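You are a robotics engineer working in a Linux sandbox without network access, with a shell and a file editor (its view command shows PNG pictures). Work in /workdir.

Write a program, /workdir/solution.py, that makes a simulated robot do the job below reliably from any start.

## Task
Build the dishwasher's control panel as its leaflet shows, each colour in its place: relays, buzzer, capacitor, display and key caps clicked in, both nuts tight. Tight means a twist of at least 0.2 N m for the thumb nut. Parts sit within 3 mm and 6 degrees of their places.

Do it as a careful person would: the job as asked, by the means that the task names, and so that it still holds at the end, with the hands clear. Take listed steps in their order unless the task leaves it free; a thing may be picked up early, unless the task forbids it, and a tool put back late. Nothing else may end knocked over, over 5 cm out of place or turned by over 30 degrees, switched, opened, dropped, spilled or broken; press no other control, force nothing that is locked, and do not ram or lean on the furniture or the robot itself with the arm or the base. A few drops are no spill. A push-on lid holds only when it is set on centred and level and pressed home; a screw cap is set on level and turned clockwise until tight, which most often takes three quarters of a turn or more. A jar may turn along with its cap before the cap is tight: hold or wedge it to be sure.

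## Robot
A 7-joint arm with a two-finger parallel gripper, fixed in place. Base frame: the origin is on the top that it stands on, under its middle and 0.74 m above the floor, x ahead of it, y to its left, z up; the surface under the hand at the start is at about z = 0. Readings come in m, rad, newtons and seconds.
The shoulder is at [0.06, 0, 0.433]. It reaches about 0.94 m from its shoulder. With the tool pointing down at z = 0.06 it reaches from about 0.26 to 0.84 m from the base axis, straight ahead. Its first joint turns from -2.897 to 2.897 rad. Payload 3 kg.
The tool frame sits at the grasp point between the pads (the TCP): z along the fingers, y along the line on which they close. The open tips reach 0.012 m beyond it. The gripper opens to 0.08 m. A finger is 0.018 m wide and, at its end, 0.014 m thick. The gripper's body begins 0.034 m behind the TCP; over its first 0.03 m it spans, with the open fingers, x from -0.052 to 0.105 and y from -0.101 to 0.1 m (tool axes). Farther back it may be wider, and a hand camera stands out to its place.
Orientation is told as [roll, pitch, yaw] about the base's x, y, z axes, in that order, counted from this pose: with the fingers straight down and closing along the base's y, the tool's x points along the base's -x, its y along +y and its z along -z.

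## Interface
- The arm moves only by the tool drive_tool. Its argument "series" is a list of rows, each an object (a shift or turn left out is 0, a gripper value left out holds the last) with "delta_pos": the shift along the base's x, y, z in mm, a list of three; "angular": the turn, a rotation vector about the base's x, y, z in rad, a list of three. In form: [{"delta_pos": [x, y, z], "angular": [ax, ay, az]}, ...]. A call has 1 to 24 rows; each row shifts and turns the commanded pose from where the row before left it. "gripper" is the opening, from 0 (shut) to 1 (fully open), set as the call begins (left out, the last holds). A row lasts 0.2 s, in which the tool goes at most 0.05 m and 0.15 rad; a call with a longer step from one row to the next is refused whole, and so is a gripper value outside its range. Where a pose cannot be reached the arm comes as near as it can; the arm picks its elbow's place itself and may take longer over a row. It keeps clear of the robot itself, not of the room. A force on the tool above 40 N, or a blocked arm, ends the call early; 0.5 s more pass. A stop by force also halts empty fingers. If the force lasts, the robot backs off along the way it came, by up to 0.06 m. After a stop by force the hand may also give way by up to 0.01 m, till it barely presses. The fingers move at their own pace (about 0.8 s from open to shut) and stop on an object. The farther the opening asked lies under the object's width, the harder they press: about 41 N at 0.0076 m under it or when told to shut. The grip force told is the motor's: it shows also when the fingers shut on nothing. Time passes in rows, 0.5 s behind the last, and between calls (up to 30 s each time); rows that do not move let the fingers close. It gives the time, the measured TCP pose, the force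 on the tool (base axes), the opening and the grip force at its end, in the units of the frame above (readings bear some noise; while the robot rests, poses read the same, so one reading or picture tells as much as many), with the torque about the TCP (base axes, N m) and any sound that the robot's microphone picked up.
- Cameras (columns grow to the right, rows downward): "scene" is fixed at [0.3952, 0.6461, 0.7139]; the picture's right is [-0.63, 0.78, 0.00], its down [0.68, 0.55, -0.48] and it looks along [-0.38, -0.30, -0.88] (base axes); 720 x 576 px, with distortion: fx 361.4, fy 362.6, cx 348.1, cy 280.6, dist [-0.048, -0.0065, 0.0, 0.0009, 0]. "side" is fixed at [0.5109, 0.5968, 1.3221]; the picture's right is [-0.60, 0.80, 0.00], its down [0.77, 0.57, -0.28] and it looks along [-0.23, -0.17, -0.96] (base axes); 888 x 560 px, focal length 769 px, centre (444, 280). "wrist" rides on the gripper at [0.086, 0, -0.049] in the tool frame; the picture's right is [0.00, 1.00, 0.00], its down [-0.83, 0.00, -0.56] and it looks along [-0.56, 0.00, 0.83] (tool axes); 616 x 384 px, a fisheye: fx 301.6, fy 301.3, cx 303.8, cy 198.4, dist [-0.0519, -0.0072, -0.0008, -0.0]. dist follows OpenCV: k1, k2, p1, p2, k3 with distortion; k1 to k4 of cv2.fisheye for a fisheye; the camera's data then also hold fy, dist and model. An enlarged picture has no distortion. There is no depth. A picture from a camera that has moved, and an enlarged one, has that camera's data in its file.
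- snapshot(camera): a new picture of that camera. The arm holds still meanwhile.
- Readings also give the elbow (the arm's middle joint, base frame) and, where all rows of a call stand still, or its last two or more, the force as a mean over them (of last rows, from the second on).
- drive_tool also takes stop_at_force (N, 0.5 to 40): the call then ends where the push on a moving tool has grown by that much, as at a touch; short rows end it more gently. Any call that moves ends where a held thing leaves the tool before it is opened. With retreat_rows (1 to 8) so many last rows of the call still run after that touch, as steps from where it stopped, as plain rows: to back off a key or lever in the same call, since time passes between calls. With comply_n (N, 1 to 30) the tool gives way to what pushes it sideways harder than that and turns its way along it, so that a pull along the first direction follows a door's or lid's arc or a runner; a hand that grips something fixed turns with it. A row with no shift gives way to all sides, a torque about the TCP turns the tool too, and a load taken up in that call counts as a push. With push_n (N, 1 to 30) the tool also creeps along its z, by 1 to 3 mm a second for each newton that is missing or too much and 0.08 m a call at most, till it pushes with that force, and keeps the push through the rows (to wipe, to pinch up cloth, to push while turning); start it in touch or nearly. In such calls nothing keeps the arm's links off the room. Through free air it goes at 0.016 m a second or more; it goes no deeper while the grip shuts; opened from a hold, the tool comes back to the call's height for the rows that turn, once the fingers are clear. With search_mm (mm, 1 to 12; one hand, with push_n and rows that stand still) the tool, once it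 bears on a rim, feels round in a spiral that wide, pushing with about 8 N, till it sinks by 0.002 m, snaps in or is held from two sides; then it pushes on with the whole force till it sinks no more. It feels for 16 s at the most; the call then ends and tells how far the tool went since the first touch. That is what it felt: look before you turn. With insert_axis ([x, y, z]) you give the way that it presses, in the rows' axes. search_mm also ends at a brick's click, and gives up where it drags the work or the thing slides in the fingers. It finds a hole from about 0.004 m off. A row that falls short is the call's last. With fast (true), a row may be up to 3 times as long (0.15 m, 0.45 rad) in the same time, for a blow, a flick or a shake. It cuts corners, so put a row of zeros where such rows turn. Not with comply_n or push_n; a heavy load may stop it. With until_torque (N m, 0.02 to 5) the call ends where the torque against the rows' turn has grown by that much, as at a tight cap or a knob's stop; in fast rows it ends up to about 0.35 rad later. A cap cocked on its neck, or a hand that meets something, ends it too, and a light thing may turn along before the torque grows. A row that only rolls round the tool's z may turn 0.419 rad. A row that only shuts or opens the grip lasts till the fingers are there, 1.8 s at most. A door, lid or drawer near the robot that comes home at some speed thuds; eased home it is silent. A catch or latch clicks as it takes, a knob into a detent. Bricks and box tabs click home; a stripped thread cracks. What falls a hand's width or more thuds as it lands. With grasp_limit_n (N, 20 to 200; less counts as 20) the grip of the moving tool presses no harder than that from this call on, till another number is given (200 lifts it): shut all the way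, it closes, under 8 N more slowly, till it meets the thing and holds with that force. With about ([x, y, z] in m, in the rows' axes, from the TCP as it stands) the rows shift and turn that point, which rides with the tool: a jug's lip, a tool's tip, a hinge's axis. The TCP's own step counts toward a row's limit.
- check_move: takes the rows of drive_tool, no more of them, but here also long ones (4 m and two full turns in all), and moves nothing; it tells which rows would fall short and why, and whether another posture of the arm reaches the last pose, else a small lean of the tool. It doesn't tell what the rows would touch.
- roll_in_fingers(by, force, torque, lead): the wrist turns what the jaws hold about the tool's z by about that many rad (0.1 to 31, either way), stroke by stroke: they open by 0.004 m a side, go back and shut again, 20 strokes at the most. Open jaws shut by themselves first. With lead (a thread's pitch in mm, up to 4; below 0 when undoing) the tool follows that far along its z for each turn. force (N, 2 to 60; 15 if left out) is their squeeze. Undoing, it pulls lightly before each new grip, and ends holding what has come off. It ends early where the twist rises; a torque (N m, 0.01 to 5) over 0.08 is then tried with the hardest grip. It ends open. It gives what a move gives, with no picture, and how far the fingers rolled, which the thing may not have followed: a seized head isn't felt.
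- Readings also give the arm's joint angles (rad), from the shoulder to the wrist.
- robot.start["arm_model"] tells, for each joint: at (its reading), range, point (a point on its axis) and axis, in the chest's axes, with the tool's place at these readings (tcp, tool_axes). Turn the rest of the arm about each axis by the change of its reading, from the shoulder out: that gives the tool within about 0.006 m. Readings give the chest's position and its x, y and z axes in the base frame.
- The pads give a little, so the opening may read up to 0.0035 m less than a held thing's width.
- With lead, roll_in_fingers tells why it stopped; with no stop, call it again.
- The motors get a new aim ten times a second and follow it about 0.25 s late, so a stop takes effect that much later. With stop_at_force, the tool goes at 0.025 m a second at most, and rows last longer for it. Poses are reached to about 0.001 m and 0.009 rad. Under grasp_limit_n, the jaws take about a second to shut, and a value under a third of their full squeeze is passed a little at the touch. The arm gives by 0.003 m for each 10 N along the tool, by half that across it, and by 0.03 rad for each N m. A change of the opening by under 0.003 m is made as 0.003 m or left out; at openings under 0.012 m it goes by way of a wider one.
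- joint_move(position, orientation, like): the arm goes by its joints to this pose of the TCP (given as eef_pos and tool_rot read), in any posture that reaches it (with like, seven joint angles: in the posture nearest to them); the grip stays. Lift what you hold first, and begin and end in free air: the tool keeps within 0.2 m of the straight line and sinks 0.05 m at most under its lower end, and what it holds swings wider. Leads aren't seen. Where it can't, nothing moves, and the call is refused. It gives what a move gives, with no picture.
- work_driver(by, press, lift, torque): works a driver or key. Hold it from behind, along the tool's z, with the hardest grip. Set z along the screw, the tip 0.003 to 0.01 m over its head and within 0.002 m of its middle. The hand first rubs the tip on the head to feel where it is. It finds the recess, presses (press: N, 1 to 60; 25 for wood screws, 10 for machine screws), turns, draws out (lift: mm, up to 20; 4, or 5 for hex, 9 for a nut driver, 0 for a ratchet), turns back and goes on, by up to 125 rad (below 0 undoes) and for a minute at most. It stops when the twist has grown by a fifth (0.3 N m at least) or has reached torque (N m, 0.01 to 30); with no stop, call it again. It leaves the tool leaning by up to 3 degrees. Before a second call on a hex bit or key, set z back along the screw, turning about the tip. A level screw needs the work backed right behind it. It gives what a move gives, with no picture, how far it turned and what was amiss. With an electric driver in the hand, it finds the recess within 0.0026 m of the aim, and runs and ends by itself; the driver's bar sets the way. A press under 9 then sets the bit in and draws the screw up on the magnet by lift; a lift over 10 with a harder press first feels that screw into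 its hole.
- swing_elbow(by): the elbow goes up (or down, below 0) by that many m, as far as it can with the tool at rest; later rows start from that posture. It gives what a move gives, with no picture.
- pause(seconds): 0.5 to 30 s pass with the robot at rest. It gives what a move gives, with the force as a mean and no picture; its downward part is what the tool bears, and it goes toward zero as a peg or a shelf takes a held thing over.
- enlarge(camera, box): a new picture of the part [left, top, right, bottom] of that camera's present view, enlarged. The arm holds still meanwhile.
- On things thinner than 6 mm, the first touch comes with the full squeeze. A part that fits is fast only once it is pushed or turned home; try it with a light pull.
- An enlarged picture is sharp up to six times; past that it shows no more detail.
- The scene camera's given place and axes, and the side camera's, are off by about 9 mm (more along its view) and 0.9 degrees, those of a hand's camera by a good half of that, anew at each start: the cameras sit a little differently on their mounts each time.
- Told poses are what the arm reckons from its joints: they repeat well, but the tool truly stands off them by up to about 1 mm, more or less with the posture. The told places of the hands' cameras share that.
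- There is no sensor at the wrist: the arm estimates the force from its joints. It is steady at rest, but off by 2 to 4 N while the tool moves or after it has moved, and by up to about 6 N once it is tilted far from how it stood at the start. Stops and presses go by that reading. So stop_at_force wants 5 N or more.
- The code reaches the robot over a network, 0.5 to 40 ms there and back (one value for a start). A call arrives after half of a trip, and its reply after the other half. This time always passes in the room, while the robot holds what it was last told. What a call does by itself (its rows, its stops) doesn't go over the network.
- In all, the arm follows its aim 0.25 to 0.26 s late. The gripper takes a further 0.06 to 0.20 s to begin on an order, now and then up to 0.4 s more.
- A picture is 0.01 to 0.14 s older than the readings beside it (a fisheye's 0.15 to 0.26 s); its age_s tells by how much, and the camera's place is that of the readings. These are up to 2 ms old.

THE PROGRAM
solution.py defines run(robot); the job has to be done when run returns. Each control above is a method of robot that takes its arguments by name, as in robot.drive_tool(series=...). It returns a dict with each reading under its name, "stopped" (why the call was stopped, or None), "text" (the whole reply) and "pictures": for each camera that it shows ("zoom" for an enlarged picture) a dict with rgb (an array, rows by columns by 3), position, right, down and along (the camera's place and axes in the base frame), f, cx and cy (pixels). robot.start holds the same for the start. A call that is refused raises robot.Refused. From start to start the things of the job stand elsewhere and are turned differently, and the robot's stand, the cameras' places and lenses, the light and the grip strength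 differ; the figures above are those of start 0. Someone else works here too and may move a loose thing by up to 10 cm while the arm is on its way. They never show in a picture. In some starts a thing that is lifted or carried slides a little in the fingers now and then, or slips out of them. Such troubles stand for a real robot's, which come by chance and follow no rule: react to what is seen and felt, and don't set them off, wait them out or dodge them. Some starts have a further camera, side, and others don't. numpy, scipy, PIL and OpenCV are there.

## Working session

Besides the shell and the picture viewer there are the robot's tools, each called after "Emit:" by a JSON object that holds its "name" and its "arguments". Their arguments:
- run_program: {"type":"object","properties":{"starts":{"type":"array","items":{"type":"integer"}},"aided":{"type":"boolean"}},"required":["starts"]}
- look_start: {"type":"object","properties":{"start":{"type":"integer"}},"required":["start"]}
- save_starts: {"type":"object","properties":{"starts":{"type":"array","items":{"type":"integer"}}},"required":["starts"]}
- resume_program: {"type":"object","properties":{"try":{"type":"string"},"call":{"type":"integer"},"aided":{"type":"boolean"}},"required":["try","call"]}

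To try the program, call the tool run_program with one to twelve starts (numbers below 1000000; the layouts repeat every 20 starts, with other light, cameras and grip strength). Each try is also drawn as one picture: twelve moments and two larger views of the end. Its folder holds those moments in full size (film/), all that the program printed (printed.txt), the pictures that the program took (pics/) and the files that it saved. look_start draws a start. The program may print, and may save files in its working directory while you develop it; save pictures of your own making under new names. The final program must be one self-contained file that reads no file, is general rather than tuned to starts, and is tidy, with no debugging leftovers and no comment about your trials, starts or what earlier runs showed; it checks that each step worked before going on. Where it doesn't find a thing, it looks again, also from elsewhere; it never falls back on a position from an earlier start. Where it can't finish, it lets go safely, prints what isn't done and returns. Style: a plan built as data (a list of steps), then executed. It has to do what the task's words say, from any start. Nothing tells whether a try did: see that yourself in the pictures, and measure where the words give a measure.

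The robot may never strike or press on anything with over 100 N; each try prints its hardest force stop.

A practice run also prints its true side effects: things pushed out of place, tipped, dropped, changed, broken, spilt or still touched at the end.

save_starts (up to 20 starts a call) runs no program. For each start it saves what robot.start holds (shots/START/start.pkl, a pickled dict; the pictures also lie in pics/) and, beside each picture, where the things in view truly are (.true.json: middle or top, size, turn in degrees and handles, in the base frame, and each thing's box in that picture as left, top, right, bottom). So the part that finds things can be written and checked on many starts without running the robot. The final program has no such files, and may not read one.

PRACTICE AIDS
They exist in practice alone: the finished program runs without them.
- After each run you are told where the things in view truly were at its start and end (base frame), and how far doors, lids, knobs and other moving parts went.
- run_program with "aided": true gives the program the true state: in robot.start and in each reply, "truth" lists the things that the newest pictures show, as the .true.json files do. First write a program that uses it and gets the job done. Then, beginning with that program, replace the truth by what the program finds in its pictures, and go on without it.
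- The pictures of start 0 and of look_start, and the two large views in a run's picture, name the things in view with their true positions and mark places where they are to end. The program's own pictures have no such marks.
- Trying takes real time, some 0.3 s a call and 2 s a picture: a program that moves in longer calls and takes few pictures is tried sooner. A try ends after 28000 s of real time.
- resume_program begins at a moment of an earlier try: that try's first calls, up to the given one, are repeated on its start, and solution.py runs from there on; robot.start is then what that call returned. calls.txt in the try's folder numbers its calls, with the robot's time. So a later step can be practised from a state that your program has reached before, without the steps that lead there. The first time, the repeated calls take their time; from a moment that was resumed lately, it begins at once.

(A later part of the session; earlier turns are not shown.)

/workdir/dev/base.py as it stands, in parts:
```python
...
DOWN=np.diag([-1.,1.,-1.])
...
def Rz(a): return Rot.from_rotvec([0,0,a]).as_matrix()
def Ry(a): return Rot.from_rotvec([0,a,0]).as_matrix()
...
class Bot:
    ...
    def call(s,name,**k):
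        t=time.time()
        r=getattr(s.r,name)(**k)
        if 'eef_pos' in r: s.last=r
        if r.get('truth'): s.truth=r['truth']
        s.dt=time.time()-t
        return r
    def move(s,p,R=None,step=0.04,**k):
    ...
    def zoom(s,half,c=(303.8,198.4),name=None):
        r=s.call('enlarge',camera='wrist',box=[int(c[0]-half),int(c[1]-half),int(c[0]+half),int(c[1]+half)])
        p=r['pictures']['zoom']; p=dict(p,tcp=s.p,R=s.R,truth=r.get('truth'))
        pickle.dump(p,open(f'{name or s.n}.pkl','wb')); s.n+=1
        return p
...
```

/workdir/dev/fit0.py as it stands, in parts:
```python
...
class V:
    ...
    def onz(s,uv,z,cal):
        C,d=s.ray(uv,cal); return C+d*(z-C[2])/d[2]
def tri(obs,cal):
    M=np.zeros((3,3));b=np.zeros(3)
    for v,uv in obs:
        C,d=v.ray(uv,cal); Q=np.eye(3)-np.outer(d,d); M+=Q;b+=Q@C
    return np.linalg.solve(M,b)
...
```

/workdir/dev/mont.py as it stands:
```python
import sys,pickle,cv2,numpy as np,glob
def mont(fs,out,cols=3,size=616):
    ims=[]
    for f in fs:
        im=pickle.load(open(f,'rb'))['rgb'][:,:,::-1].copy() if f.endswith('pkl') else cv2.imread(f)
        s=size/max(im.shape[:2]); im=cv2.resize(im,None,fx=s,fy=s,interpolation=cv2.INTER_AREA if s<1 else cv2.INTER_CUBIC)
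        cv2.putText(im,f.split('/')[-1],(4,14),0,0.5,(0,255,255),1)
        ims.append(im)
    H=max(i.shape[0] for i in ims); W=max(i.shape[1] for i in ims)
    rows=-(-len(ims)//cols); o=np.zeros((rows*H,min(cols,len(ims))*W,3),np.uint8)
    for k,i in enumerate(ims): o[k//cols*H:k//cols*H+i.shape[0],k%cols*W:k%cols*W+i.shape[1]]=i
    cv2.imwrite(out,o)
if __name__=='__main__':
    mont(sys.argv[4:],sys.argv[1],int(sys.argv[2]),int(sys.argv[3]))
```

View /workdir/pics/m1.png

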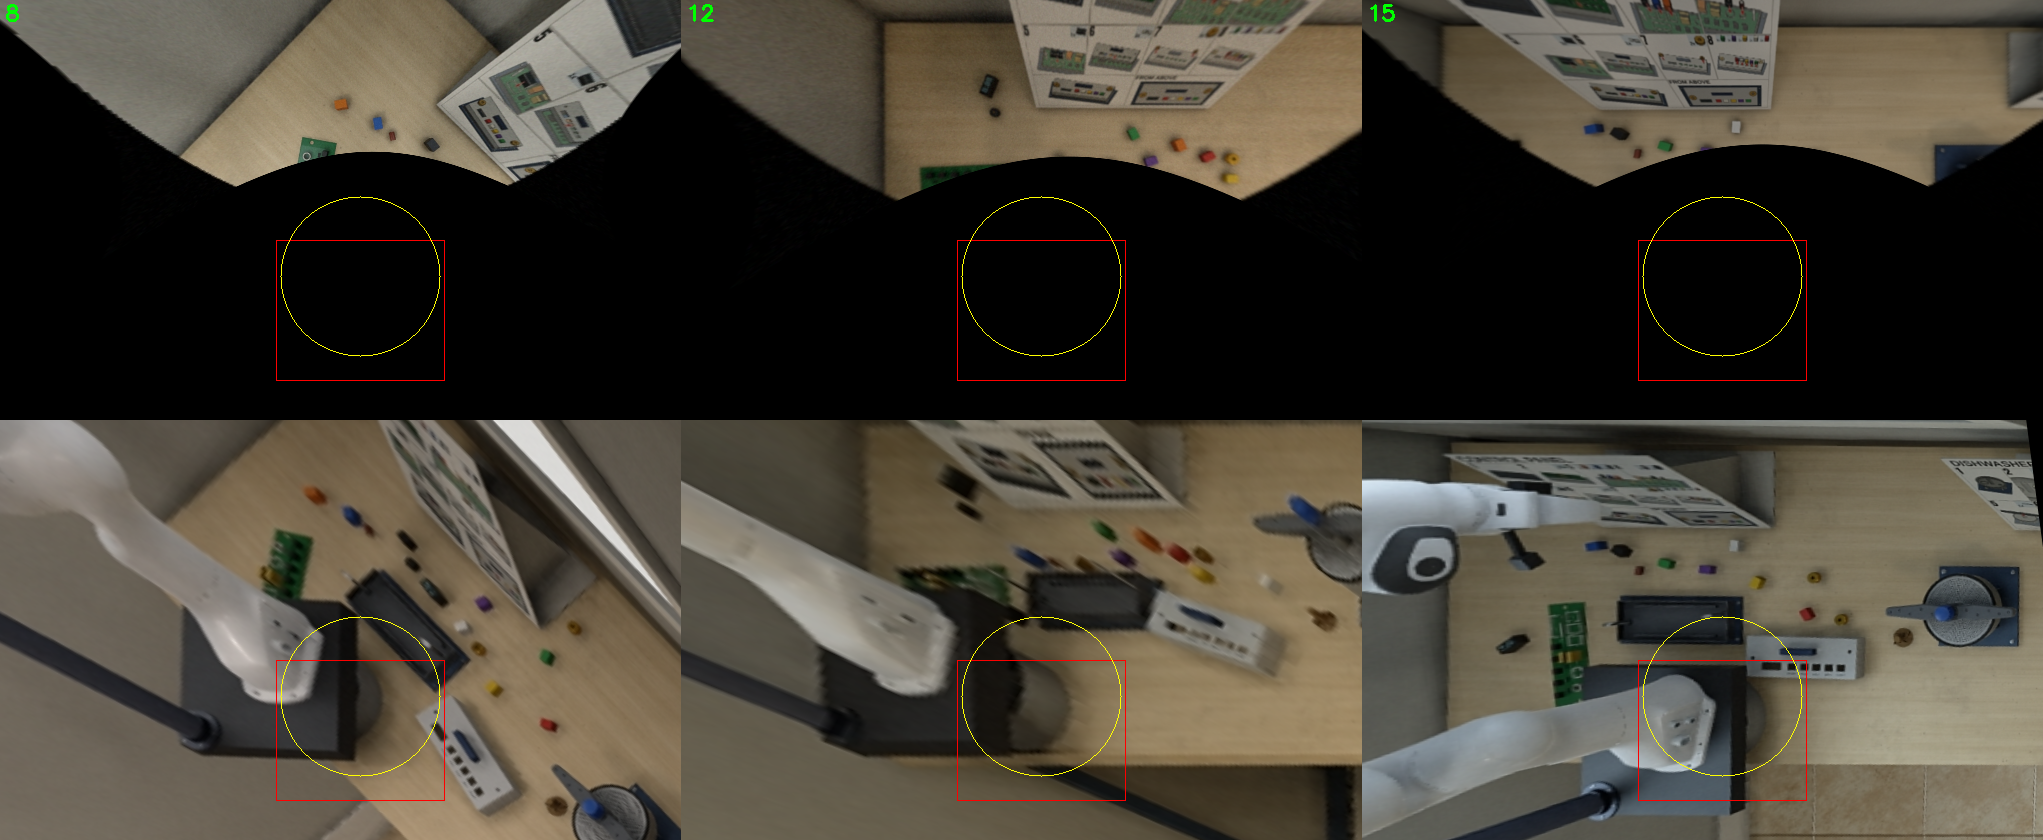

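```bash
cd /workdir; cat > solution.py <<'E'
import sys,os; sys.path.insert(0,'/workdir/dev')
from base import *
def run(robot):
    b=Bot(robot)
    k=0
    for p,yaw,tilt in (([0.3,0.35,0.35],0.8,1.0),([0.42,0.0,0.3],0,1.2),([0.33,-0.25,0.35],-0.7,1.1),([0.05,-0.42,0.35],-1.57,1.2)):
        b.move(p,Rz(yaw)@Ry(tilt)@DOWN); b.call('pause',seconds=.5); b.zoom(185,name=f'p{k}'); k+=1
    b.move([0.35,-0.3,0.3],DOWN);b.move([0.35,0.3,0.3],DOWN); b.move([0.05,0.5,0.3],Rz(1.57)@Ry(1.2)@DOWN); b.call('pause',seconds=.5); b.zoom(185,name='p4')
    b.move([0.05,0.5,0.12],Rz(1.3)@Ry(1.3)@DOWN); b.call('pause',seconds=.5); b.zoom(185,name='p5')
E
```

```text
(no output)
```

Emit:
{"name": "run_program", "arguments": {"starts": [0]}}

```text
start 0: the program ran to its end; ended at 26 s after 20 calls; force stops 0; side effects: none; picture: runs/011_start0/film.png
truly, at the start (base frame, m): circuit board middle [0.071, 0.61, 0.012], turned -130.0 degrees; panel fascia middle [0.211, 0.058, 0.021], turned -90.0 degrees; black relay middle [0.324, 0.573, 0.011], turned 19.0 degrees; blue relay middle [0.275, 0.591, 0.011], turned 25.0 degrees; orange relay middle [0.231, 0.698, 0.011], turned -1.0 degrees; display module middle [0.338, 0.185, 0.012], turned -53.0 degrees; round buzzer middle [0.341, 0.497, 0.008], turned -146.0 degrees; brown capacitor middle [0.388, 0.663, 0.007], turned -128.0 degrees; red key cap middle [0.38, 0.121, 0.008], turned 151.0 degrees; white key cap middle [0.392, 0.037, 0.008], turned -149.0 degrees; yellow key cap middle [0.41, 0.505, 0.008], turned -8.0 degrees; purple key cap middle [0.465, 0.072, 0.008], turned -154.0 degrees; green key cap middle [0.429, 0.248, 0.008], turned 176.0 degrees; thumb nut middle [0.363, 0.345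, 0.008], turned 86.0 degrees; thumb nut middle [0.532, 0.105, 0.008], turned 177.0 degrees
truly, at the end (base frame, m): circuit board middle [0.071, 0.61, 0.012], turned -130.0 degrees; panel fascia middle [0.211, 0.058, 0.021], turned -90.0 degrees; black relay middle [0.324, 0.573, 0.011], turned 19.0 degrees; blue relay middle [0.275, 0.591, 0.011], turned 25.0 degrees; orange relay middle [0.231, 0.698, 0.011], turned -1.0 degrees; display module middle [0.338, 0.185, 0.012], turned -53.0 degrees; round buzzer middle [0.341, 0.497, 0.008], turned -146.0 degrees; brown capacitor middle [0.388, 0.663, 0.007], turned -128.0 degrees; red key cap middle [0.38, 0.121, 0.008], turned 151.0 degrees; white key cap middle [0.392, 0.037, 0.008], turned -149.0 degrees; yellow key cap middle [0.41, 0.505, 0.008], turned -8.0 degrees; purple key cap middle [0.465, 0.072, 0.008], turned -154.0 degrees; green key cap middle [0.429, 0.248, 0.008], turned 176.0 degrees; thumb nut middle [0.363, 0.345, 0.008], turned 86.0 degrees; thumb nut middle [0.532, 0.105, 0.008], turned 177.0 degrees; chipped impeller middle [0.203, -0.15, 0.011], turned -90.0 degrees
STOP stopped in row 10: the arm was blocked (hand on something outside); the commanded pose is now the measured one
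```

```bash
cd /workdir; R=$(ls -d runs/*_start0 | tail -1); echo $R; python3 dev/mont.py pics/m1.png 3 616 $R/p?.pkl
```

```text
runs/011_start0
```

View /workdir/pics/m1.png

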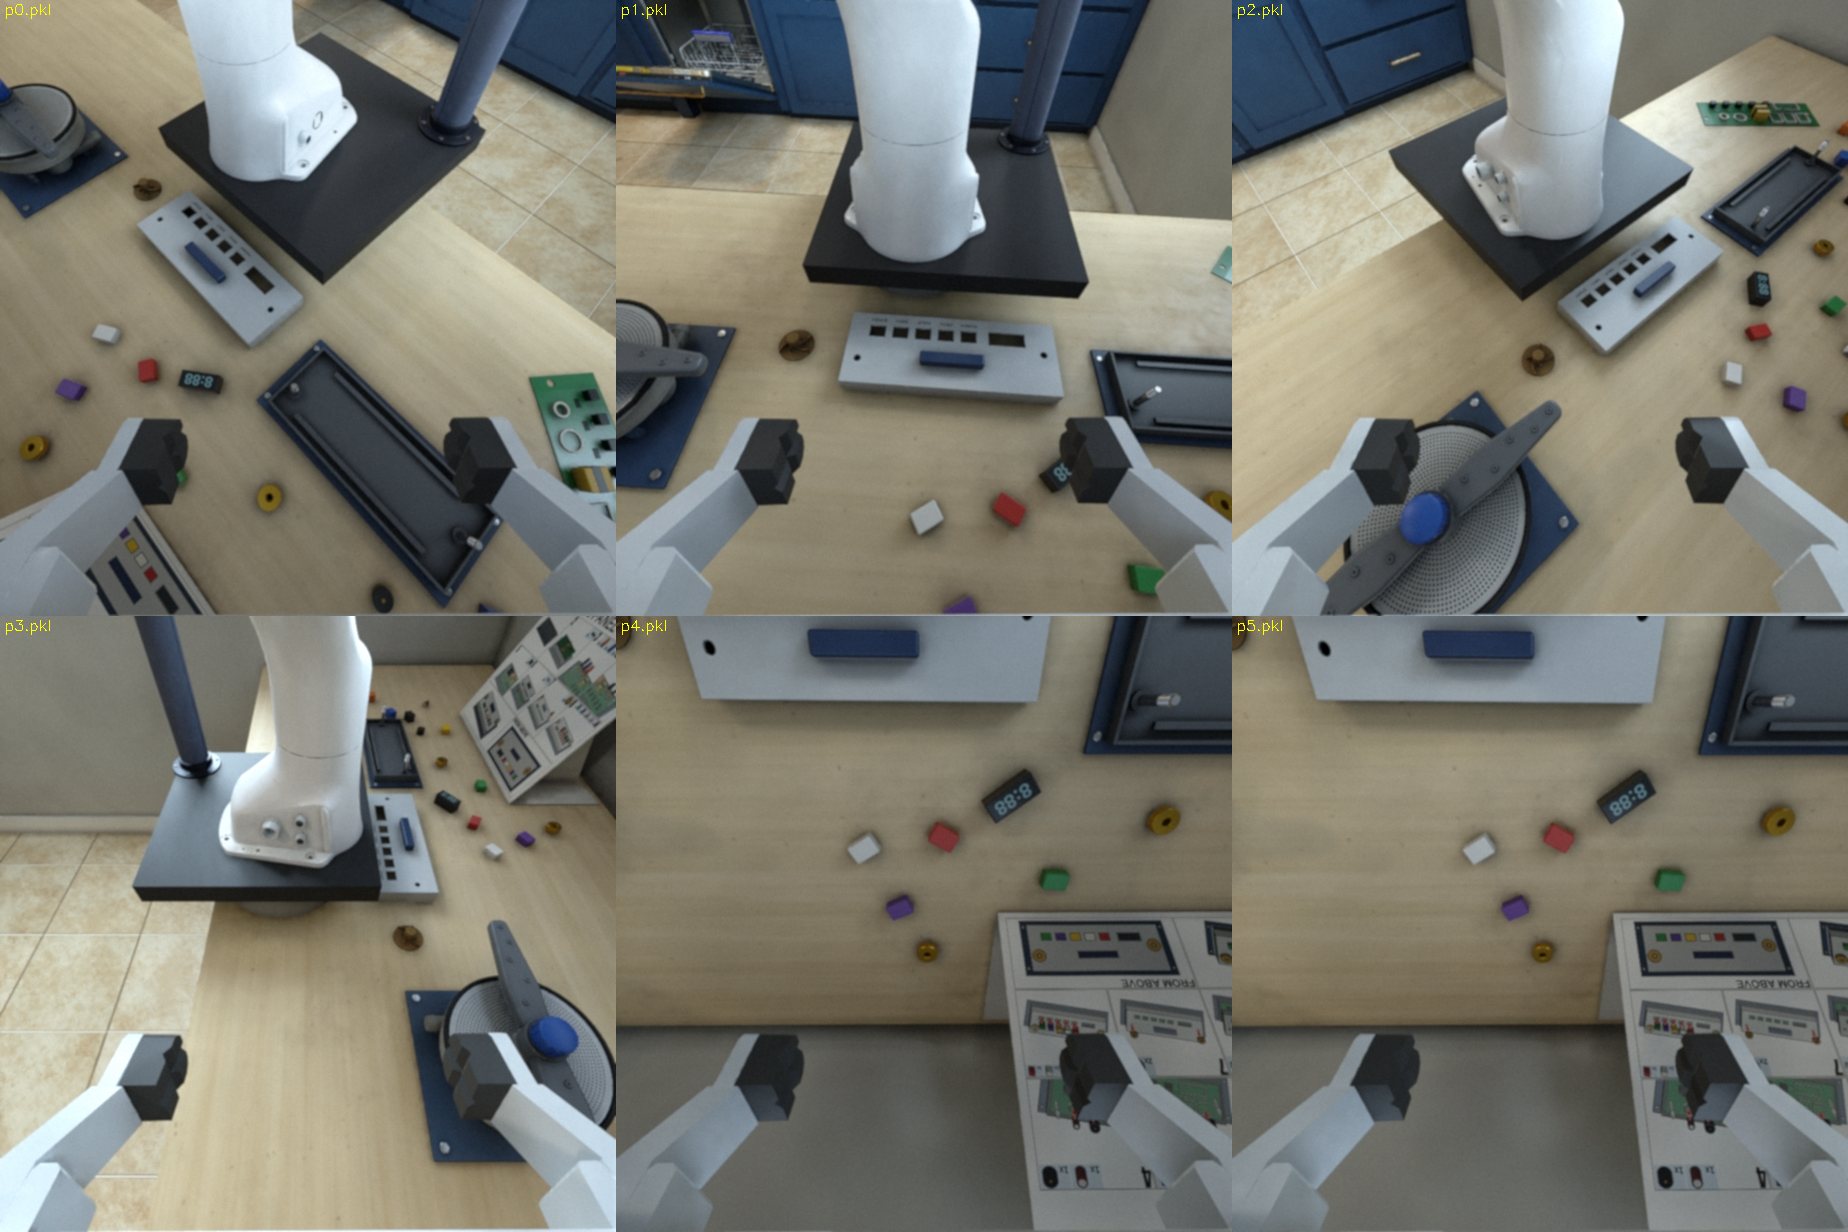

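```bash
cd /workdir/dev; cat > m_p.py <<'E'
from fit0 import *
R='/workdir/runs/011_start0/'
cal=np.array([-2.45,0.27,-4.2,5.3,3.8,-4])/1000
p=[V(R+f'p{k}.pkl') for k in range(6)]
print('FL top',tri([(p[0],(322,266)),(p[1],(472,281)),(p[2],(460,168))],cal),'bot',tri([(p[0],(323,280)),(p[1],(465,297))],cal))
print('FR top',tri([(p[0],(159,130)),(p[1],(187,263)),(p[2],(286,282)),(p[3],(381,270))],cal),'bot',tri([(p[1],(193,281)),(p[2],(291,300)),(p[3],(379,285))],cal))
print('BR top',tri([(p[0],(323,31)),(p[2],(158,152)),(p[3],(133,270))],cal))
print('BL top',p[0].onz((486,129),.1,cal))
print('pole',tri([(p[0],(448,122)),(p[1],(408,143)),(p[3],(197,148))],cal))
print('sump knob',tri([(p[2],(192,517)),(p[3],(553,420))],cal),'tip',tri([(p[2],(320,408)),(p[3],(497,312)),(p[1],(88,363))],cal),'corner',p[2].onz((245,391),.005,cal),p[2].onz((346,523),.005,cal))
print('table corner',p[2].onz((541,35),0,cal),'back edge',p[4].onz((100,408),0,cal),'leaflet corner',p[4].onz((381,297),0,cal),p[4].onz((600,295),0,cal))
print('wall foot',p[3].onz((60,215),-.74,cal),p[1].onz((473,130),-.74,cal), 'table end',p[3].onz((400,48),0,cal))
print('link0 front',p[1].onz((298,262),.1,cal),p[3].onz((362,232),.1,cal),'ears',p[1].onz((229,218),.11,cal),p[1].onz((370,225),.11,cal))
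print(p[4].p['tcp'],p[5].p['tcp'])
E
python3 m_p.py; cat ../runs/011_start0/calls.txt | tail -8
```

```text
FL top [0.1451 0.2117 0.1058] bot [0.147  0.2157 0.0783]
FR top [ 0.1447 -0.128   0.1014] bot [ 0.1476 -0.1286  0.0703]
BR top [-0.1973 -0.1292  0.0996]
BL top [-0.2022  0.2117  0.1   ]
pole [-0.1643  0.1687  0.1037]
sump knob [ 0.2837 -0.3386  0.1239] tip [ 0.2825 -0.194   0.098 ] corner [ 0.1864 -0.2409  0.005 ] [ 0.3828 -0.2393  0.005 ]
table corner [-0.1193  0.992  -0.    ] back edge [ 0.6839 -0.2223  0.    ] leaflet corner [0.4786 0.1919 0.    ] [0.4748 0.4623 0.    ]
wall foot [-1.2859  0.9825 -0.74  ] [-1.9542  1.0276 -0.74  ] table end [0.3593 0.995  0.    ]
link0 front [0.1299 0.005  0.1   ] [ 0.126  -0.0519  0.1   ] ears [ 0.0695 -0.0912  0.11  ] [0.0649 0.0949 0.11  ]
[0.3493 0.1029 0.2995] [0.3488 0.1033 0.2991]
13 18.3 s drive_tool
14 22.5 s drive_tool
15 23.2 s drive_tool
16 24.2 s pause
17 24.2 s enlarge
18 24.9 s drive_tool
19 26.0 s pause
20 26.0 s enlarge
```

```bash
cd /workdir
python3 dev/mont.py pics/m1.png 3 500 runs/011_start0/film/{07,09,11}*.png
```

```text
(no output)
```

View /workdir/pics/m1.png

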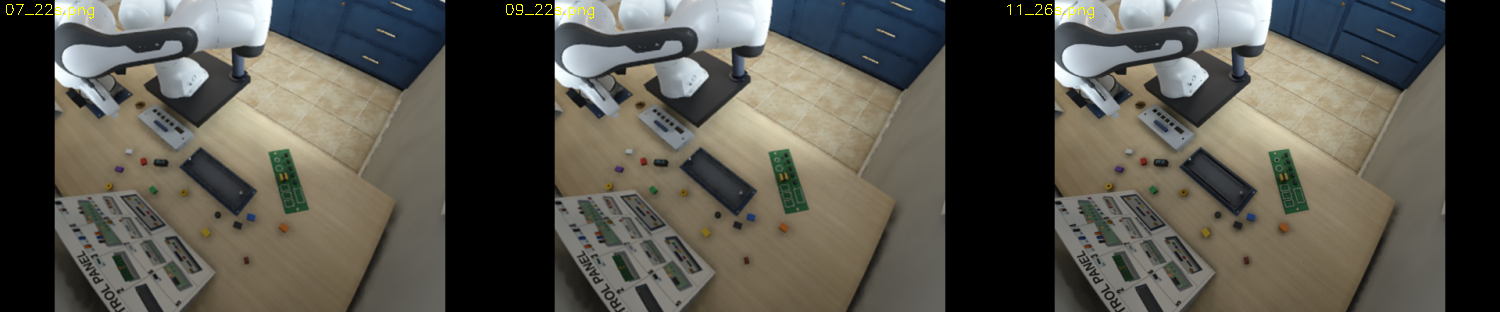

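```bash
cd /workdir; ls dev runs; cat dev/base.py
```

```text
dev:
__pycache__
base.py
fit0.py
m_b.py
m_f.py
m_h.py
m_p.py
mont.py
ortho0.py
truth.py

runs:
003_start2
004_start12
005_start0
006_start0
007_start0
008_start9
009_start0
010_start0
011_start0
import numpy as np, pickle, cv2, time
from scipy.spatial.transform import Rotation as Rot
np.set_printoptions(precision=4,suppress=True,linewidth=160)
DOWN=np.diag([-1.,1.,-1.])
def R_of(rpy): return Rot.from_euler('xyz',rpy).as_matrix()@DOWN
def rpy_of(R): return Rot.from_matrix(R@DOWN).as_euler('xyz')
def Rz(a): return Rot.from_rotvec([0,0,a]).as_matrix()
def Ry(a): return Rot.from_rotvec([0,a,0]).as_matrix()
def Rx(a): return Rot.from_rotvec([a,0,0]).as_matrix()
CAMP=np.array([0.086,0,-0.049])
class Bot:
    def __init__(s,robot):
        s.r=robot; s.last=robot.start; s.n=0; s.truth=robot.start.get('truth')
    @property
    def p(s): return np.array(s.last['eef_pos'])
    @property
    def R(s): return R_of(s.last['tool_rot'])
    def call(s,name,**k):
        t=time.time()
        r=getattr(s.r,name)(**k)
        if 'eef_pos' in r: s.last=r
        if r.get('truth'): s.truth=r['truth']
        s.dt=time.time()-t
        return r
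    def move(s,p,R=None,step=0.04,**k):
        R=s.R if R is None else R
        d=np.array(p)-s.p; w=Rot.from_matrix(R@s.R.T).as_rotvec()
        n=int(max(1,np.ceil(np.linalg.norm(d)/step),np.ceil(np.linalg.norm(w)/0.14)))
        while n>0:
            m=min(n,24); d=np.array(p)-s.p; w=Rot.from_matrix(R@s.R.T).as_rotvec()
            r=s.call('drive_tool',series=[dict(delta_pos=list(d/n*1000),angular=list(w/n))]*m,**k); n-=m
            if r['stopped']: print('STOP',r['stopped']); break
        return r
    def jmove(s,p,R,like=None):
        k=dict(position=list(map(float,p)),orientation=list(map(float,rpy_of(R))))
        if like is not None: k['like']=list(map(float,like))
        return s.call('joint_move',**k)
    def zoom(s,half,c=(303.8,198.4),name=None):
        r=s.call('enlarge',camera='wrist',box=[int(c[0]-half),int(c[1]-half),int(c[0]+half),int(c[1]+half)])
        p=r['pictures']['zoom']; p=dict(p,tcp=s.p,R=s.R,truth=r.get('truth'))
        pickle.dump(p,open(f'{name or s.n}.pkl','wb')); s.n+=1
        return p
    def snap(s,name=None):
        r=s.call('snapshot',camera='wrist')
        p=r['pictures']['wrist']; p=dict(p,tcp=s.p,R=s.R,truth=r.get('truth'))
        pickle.dump(p,open(f'{name or s.n}.pkl','wb')); s.n+=1
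        return p
    def look(s,target,dist,yaw=0,tilt=0):
        R=Rz(yaw)@Ry(tilt)@DOWN
        al=R@np.array([-0.5623,0,0.8269])
        return np.array(target)-al*dist-R@CAMP,R
    def thing(s,n): return [t for t in s.truth if t['name']==n][0]
def brief(r):
    skip=('time_s','tool_rot','joint','elbow','chest')
    return ' | '.join(l for l in r['text'].split('\n') if not l.startswith(skip))
def fine(b,p,R,tol=0.00025,n=5):
    b.move(p,R); log=[]
    for k in range(n):
        e=np.array(p)-b.p; w=Rot.from_matrix(R@b.R.T).as_rotvec(); log.append((np.round(e*1000,1).tolist(),round(float(np.linalg.norm(w))*1000)))
        if np.linalg.norm(e[:2])<tol and abs(e[2])<0.001 and np.linalg.norm(w)<0.003: break
        b.call('drive_tool',series=[dict(delta_pos=list(e*1000+[0,0,3]),angular=list(w)),dict(delta_pos=[0,0,-3]),dict(delta_pos=[0,0,0])])
    print('fine',log)
def pick(b,p,yaw,w,tilt=0):
    R=Rz(yaw)@Ry(tilt)@DOWN; p=np.array(p)
    b.move([b.p[0],b.p[1],0.12]); b.move([p[0],p[1],0.12],R,gripper=min(1,(w+0.016)/0.08)); b.move(p+[0,0,0.03],R); fine(b,p,R,0.0005)
    print('close',brief(b.call('drive_tool',series=[dict(delta_pos=[0,0,0])]*5,gripper=0.0)))
    print('lift',brief(b.move([p[0],p[1],0.12],step=0.02)))
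def drop(b,w):
    b.call('drive_tool',series=[dict(delta_pos=[0,0,0])]*4,gripper=min(1,(w+0.008)/0.08)); b.move([b.p[0],b.p[1],0.12])
H0=np.array([0.24214,0.40041,0]); HY=np.radians(-89.53)
def HP(x,y,z): return H0+Rz(HY)@np.array([x,y,z])/1000
```

```bash
cd /workdir; cat dev/fit0.py; cat dev/truth.py; cat dev/mont.py; cat solution.py
```

```text
import numpy as np, pickle, cv2
from scipy.spatial.transform import Rotation as Rot
from scipy.optimize import least_squares
np.set_printoptions(precision=4,suppress=True,linewidth=170)
def rv(w): return cv2.Rodrigues(np.asarray(w,float))[0]
class V:
    def __init__(s,p):
        if isinstance(p,str): s.name=p; p=pickle.load(open(p,'rb'))
        s.p=p; s.img=cv2.GaussianBlur(p['rgb'].astype(np.float32),(0,0),0.8)
        A=np.array([p['right'],p['down'],p['along']]).T; u,_,vt=np.linalg.svd(A); s.A=u@vt; s.C=np.array(p['position'])
    def pose(s,cal): return s.C+s.A@cal[:3], s.A@rv(cal[3:6])
    def proj(s,P,cal):
        C,A=s.pose(cal); q=(P-C)@A; p=s.p
        if p.get('model')=='fisheye':
            r=np.hypot(q[:,0],q[:,1])+1e-12; t=np.arctan2(r,q[:,2]); k=p['dist']; td=t*(1+k[0]*t**2+k[1]*t**4+k[2]*t**6+k[3]*t**8)
            return np.c_[p['f']*td*q[:,0]/r+p['cx']-.5,p['fy']*td*q[:,1]/r+p['cy']-.5]
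        return np.c_[p['f']*q[:,0]/q[:,2]+p['cx']-.5,p['f']*q[:,1]/q[:,2]+p['cy']-.5]
    def ray(s,uv,cal):
        C,A=s.pose(cal); p=s.p
        d=A@np.array([(uv[0]+.5-p['cx'])/p['f'],(uv[1]+.5-p['cy'])/p['f'],1]); return C,d/np.linalg.norm(d)
    def onz(s,uv,z,cal):
        C,d=s.ray(uv,cal); return C+d*(z-C[2])/d[2]
def tri(obs,cal):
    M=np.zeros((3,3));b=np.zeros(3)
    for v,uv in obs:
        C,d=v.ray(uv,cal); Q=np.eye(3)-np.outer(d,d); M+=Q;b+=Q@C
    return np.linalg.solve(M,b)
def seg(a,b,n,trim=0.08):
    a,b=np.array(a,float),np.array(b,float); t=np.linspace(trim,1-trim,n)[:,None]
    return np.c_[a+(b-a)*t,np.tile((b-a)/np.linalg.norm(b-a),(n,1))]
def rect(cx,cy,sx,sy,z,n=12,m=None,trim=0.1):
    x0,x1,y0,y1=cx-sx/2,cx+sx/2,cy-sy/2,cy+sy/2; m=m or n
    return np.vstack([seg((x0,y0,z),(x1,y0,z),n,trim),seg((x1,y0,z),(x1,y1,z),m,trim),seg((x1,y1,z),(x0,y1,z),n,trim),seg((x0,y1,z),(x0,y0,z),m,trim)])
def circ(cx,cy,r,z,n=24):
    a=np.arange(n)*2*np.pi/n; return np.c_[cx+r*np.cos(a),cy+r*np.sin(a),np.full(n,z),-np.sin(a),np.cos(a),0*a]
def hidden(P,C,boxes,eps=0.0006):
    h=np.zeros(len(P),bool); d=C-P; d/=np.linalg.norm(d,axis=1)[:,None]
    for c,s in boxes:
        lo=(np.array(c)-np.array(s)/2+eps-P)/d; hi=(np.array(c)+np.array(s)/2-eps-P)/d
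        t0=np.minimum(lo,hi).max(1); t1=np.maximum(lo,hi).min(1); h|=(t1>t0)&(t1>0)
    return h
def search(v,uv,nrm,w):
    s=np.arange(-w-1,w+2,1.0); t=np.c_[-nrm[:,1],nrm[:,0]]
    prof=0
    for o in (-2,0,2):
        g=uv[:,None]+nrm[:,None]*s[None,:,None]+o*t[:,None]
        prof=prof+cv2.remap(v.img,g[...,0].astype(np.float32),g[...,1].astype(np.float32),cv2.INTER_LINEAR,borderMode=cv2.BORDER_REPLICATE)/3
    G=np.linalg.norm(prof[:,2:]-prof[:,:-2],axis=2)/2; s=s[1:-1]
    pk=np.zeros_like(G,bool); pk[:,1:-1]=(G[:,1:-1]>=G[:,2:])&(G[:,1:-1]>G[:,:-2])
    k=np.argmax(np.sqrt(G)*pk*np.exp(-0.5*(s/(0.6*w))**2),1).clip(1,len(s)-2); i=np.arange(len(k))
    a,b,c=G[i,k-1],G[i,k],G[i,k+1]; off=s[k]+(0.5*(a-c)/np.minimum(a-2*b+c,-1e-6)).clip(-1,1)
    return off,b*pk[i,k]
def fit(views,model,x,free,widths,cal,freecal=False,perview=0,show=None,thr=2.0):
    """model(x)-> samples(N,6), boxes ; x dict with X,Y,Z,yaw"""
    x=dict(x); cal=np.array(cal,float); nv=len(views); pv=np.zeros((nv,6))
    def world(x):
        S,B=model(x); R=rv([0,0,x['yaw']])@rv([x.get('rx',0),x.get('ry',0),0]); t=np.array([x['X'],x['Y'],x['Z']]); return S[:,:3]@R.T+t,S[:,3:]@R.T,S,B,R,t
    for w in widths:
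        P,T,S,B,R,t=world(x); obs=[]
        for j,v in enumerate(views):
            c=cal+pv[j]; uv=v.proj(P,c); d=v.proj(P+T*1e-4,c)-uv; d/=np.linalg.norm(d,axis=1)[:,None]; n=np.c_[-d[:,1],d[:,0]]
            H,W=v.img.shape[:2]; ok=(uv>4).all(1)&(uv[:,0]<W-4)&(uv[:,1]<H-4)&~hidden(S[:,:3],(v.pose(c)[0]-t)@R,B)
            i=np.where(ok)[0]
            if len(i)==0: obs.append((i,uv[i],n[i])); continue
            ww=max(3,int(w*v.p['f']/np.linalg.norm(v.C-t)/1000))
            off,g=search(v,uv[i],n[i],ww); k=g>thr
            obs.append((i[k],uv[i[k]]+n[i[k]]*off[k,None],n[i[k]]))
        def res(z):
            y=dict(x); y.update(zip(free,z)); c=z[len(free):len(free)+6] if freecal else cal; P=world(y)[0]
            return np.concatenate([((v.proj(P[i],c+pv[j])-q)*n).sum(1) for j,(v,(i,q,n)) in enumerate(zip(views,obs))])
        z0=np.r_[[x[k] for k in free],cal if freecal else []]
        r=least_squares(res,z0,loss='cauchy',f_scale=max(0.7,w/2),x_scale=0.001,max_nfev=15)
        x.update(zip(free,r.x)); 
        if freecal: cal=r.x[len(free):]
        if perview and w<=widths[-1]*2:
            P=world(x)[0]
            for j,(v,(i,q,n)) in enumerate(zip(views,obs)):
                if len(i)>10: pv[j]=least_squares(lambda z:np.r_[((v.proj(P[i],cal+z)-q)*n).sum(1),z/np.r_[[.001]*3,[.002]*3]],pv[j],loss='cauchy',f_scale=.7,x_scale=.001,max_nfev=8).x
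    print('n',len(r.fun),'mad',np.median(abs(r.fun)),'inl',np.mean(abs(r.fun)<1.5))
    if show:
        ims=[];P=world(x)[0]
        for j in show:
            v=views[j]; im=v.p['rgb'][:,:,::-1].copy(); i,q,n=obs[j]
            for a in v.proj(P[i],cal+pv[j]): cv2.circle(im,(int(a[0]*16),int(a[1]*16)),16,(0,0,255),-1,cv2.LINE_AA,4)
            ims.append(cv2.resize(im,(616,616)))
        while len(ims)%3: ims.append(ims[0]*0)
        cv2.imwrite('/workdir/pics/m1.png',np.vstack([np.hstack(ims[k:k+3]) for k in range(0,len(ims),3)]))
    return x,cal
def pr(x): print({k:round(float(v)*(57.296 if k in('yaw','rx','ry') else 1000),2) for k,v in x.items()})
import json
def truth(i):
    t={}
    for c in ['scene','side','wrist']:
        for th in json.load(open(f'/workdir/shots/{i}/pics/000_{c}.true.json'))['things']:
            t[(th['name'],tuple(th['centre']))]=th
    return list(t.values())
import sys,pickle,cv2,numpy as np,glob
def mont(fs,out,cols=3,size=616):
    ims=[]
    for f in fs:
        im=pickle.load(open(f,'rb'))['rgb'][:,:,::-1].copy() if f.endswith('pkl') else cv2.imread(f)
        s=size/max(im.shape[:2]); im=cv2.resize(im,None,fx=s,fy=s,interpolation=cv2.INTER_AREA if s<1 else cv2.INTER_CUBIC)
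        cv2.putText(im,f.split('/')[-1],(4,14),0,0.5,(0,255,255),1)
        ims.append(im)
    H=max(i.shape[0] for i in ims); W=max(i.shape[1] for i in ims)
    rows=-(-len(ims)//cols); o=np.zeros((rows*H,min(cols,len(ims))*W,3),np.uint8)
    for k,i in enumerate(ims): o[k//cols*H:k//cols*H+i.shape[0],k%cols*W:k%cols*W+i.shape[1]]=i
    cv2.imwrite(out,o)
if __name__=='__main__':
    mont(sys.argv[4:],sys.argv[1],int(sys.argv[2]),int(sys.argv[3]))
import sys,os; sys.path.insert(0,'/workdir/dev')
from base import *
def run(robot):
    b=Bot(robot)
    k=0
    for p,yaw,tilt in (([0.3,0.35,0.35],0.8,1.0),([0.42,0.0,0.3],0,1.2),([0.33,-0.25,0.35],-0.7,1.1),([0.05,-0.42,0.35],-1.57,1.2)):
        b.move(p,Rz(yaw)@Ry(tilt)@DOWN); b.call('pause',seconds=.5); b.zoom(185,name=f'p{k}'); k+=1
    b.move([0.35,-0.3,0.3],DOWN);b.move([0.35,0.3,0.3],DOWN); b.move([0.05,0.5,0.3],Rz(1.57)@Ry(1.2)@DOWN); b.call('pause',seconds=.5); b.zoom(185,name='p4')
    b.move([0.05,0.5,0.12],Rz(1.3)@Ry(1.3)@DOWN); b.call('pause',seconds=.5); b.zoom(185,name='p5')
```

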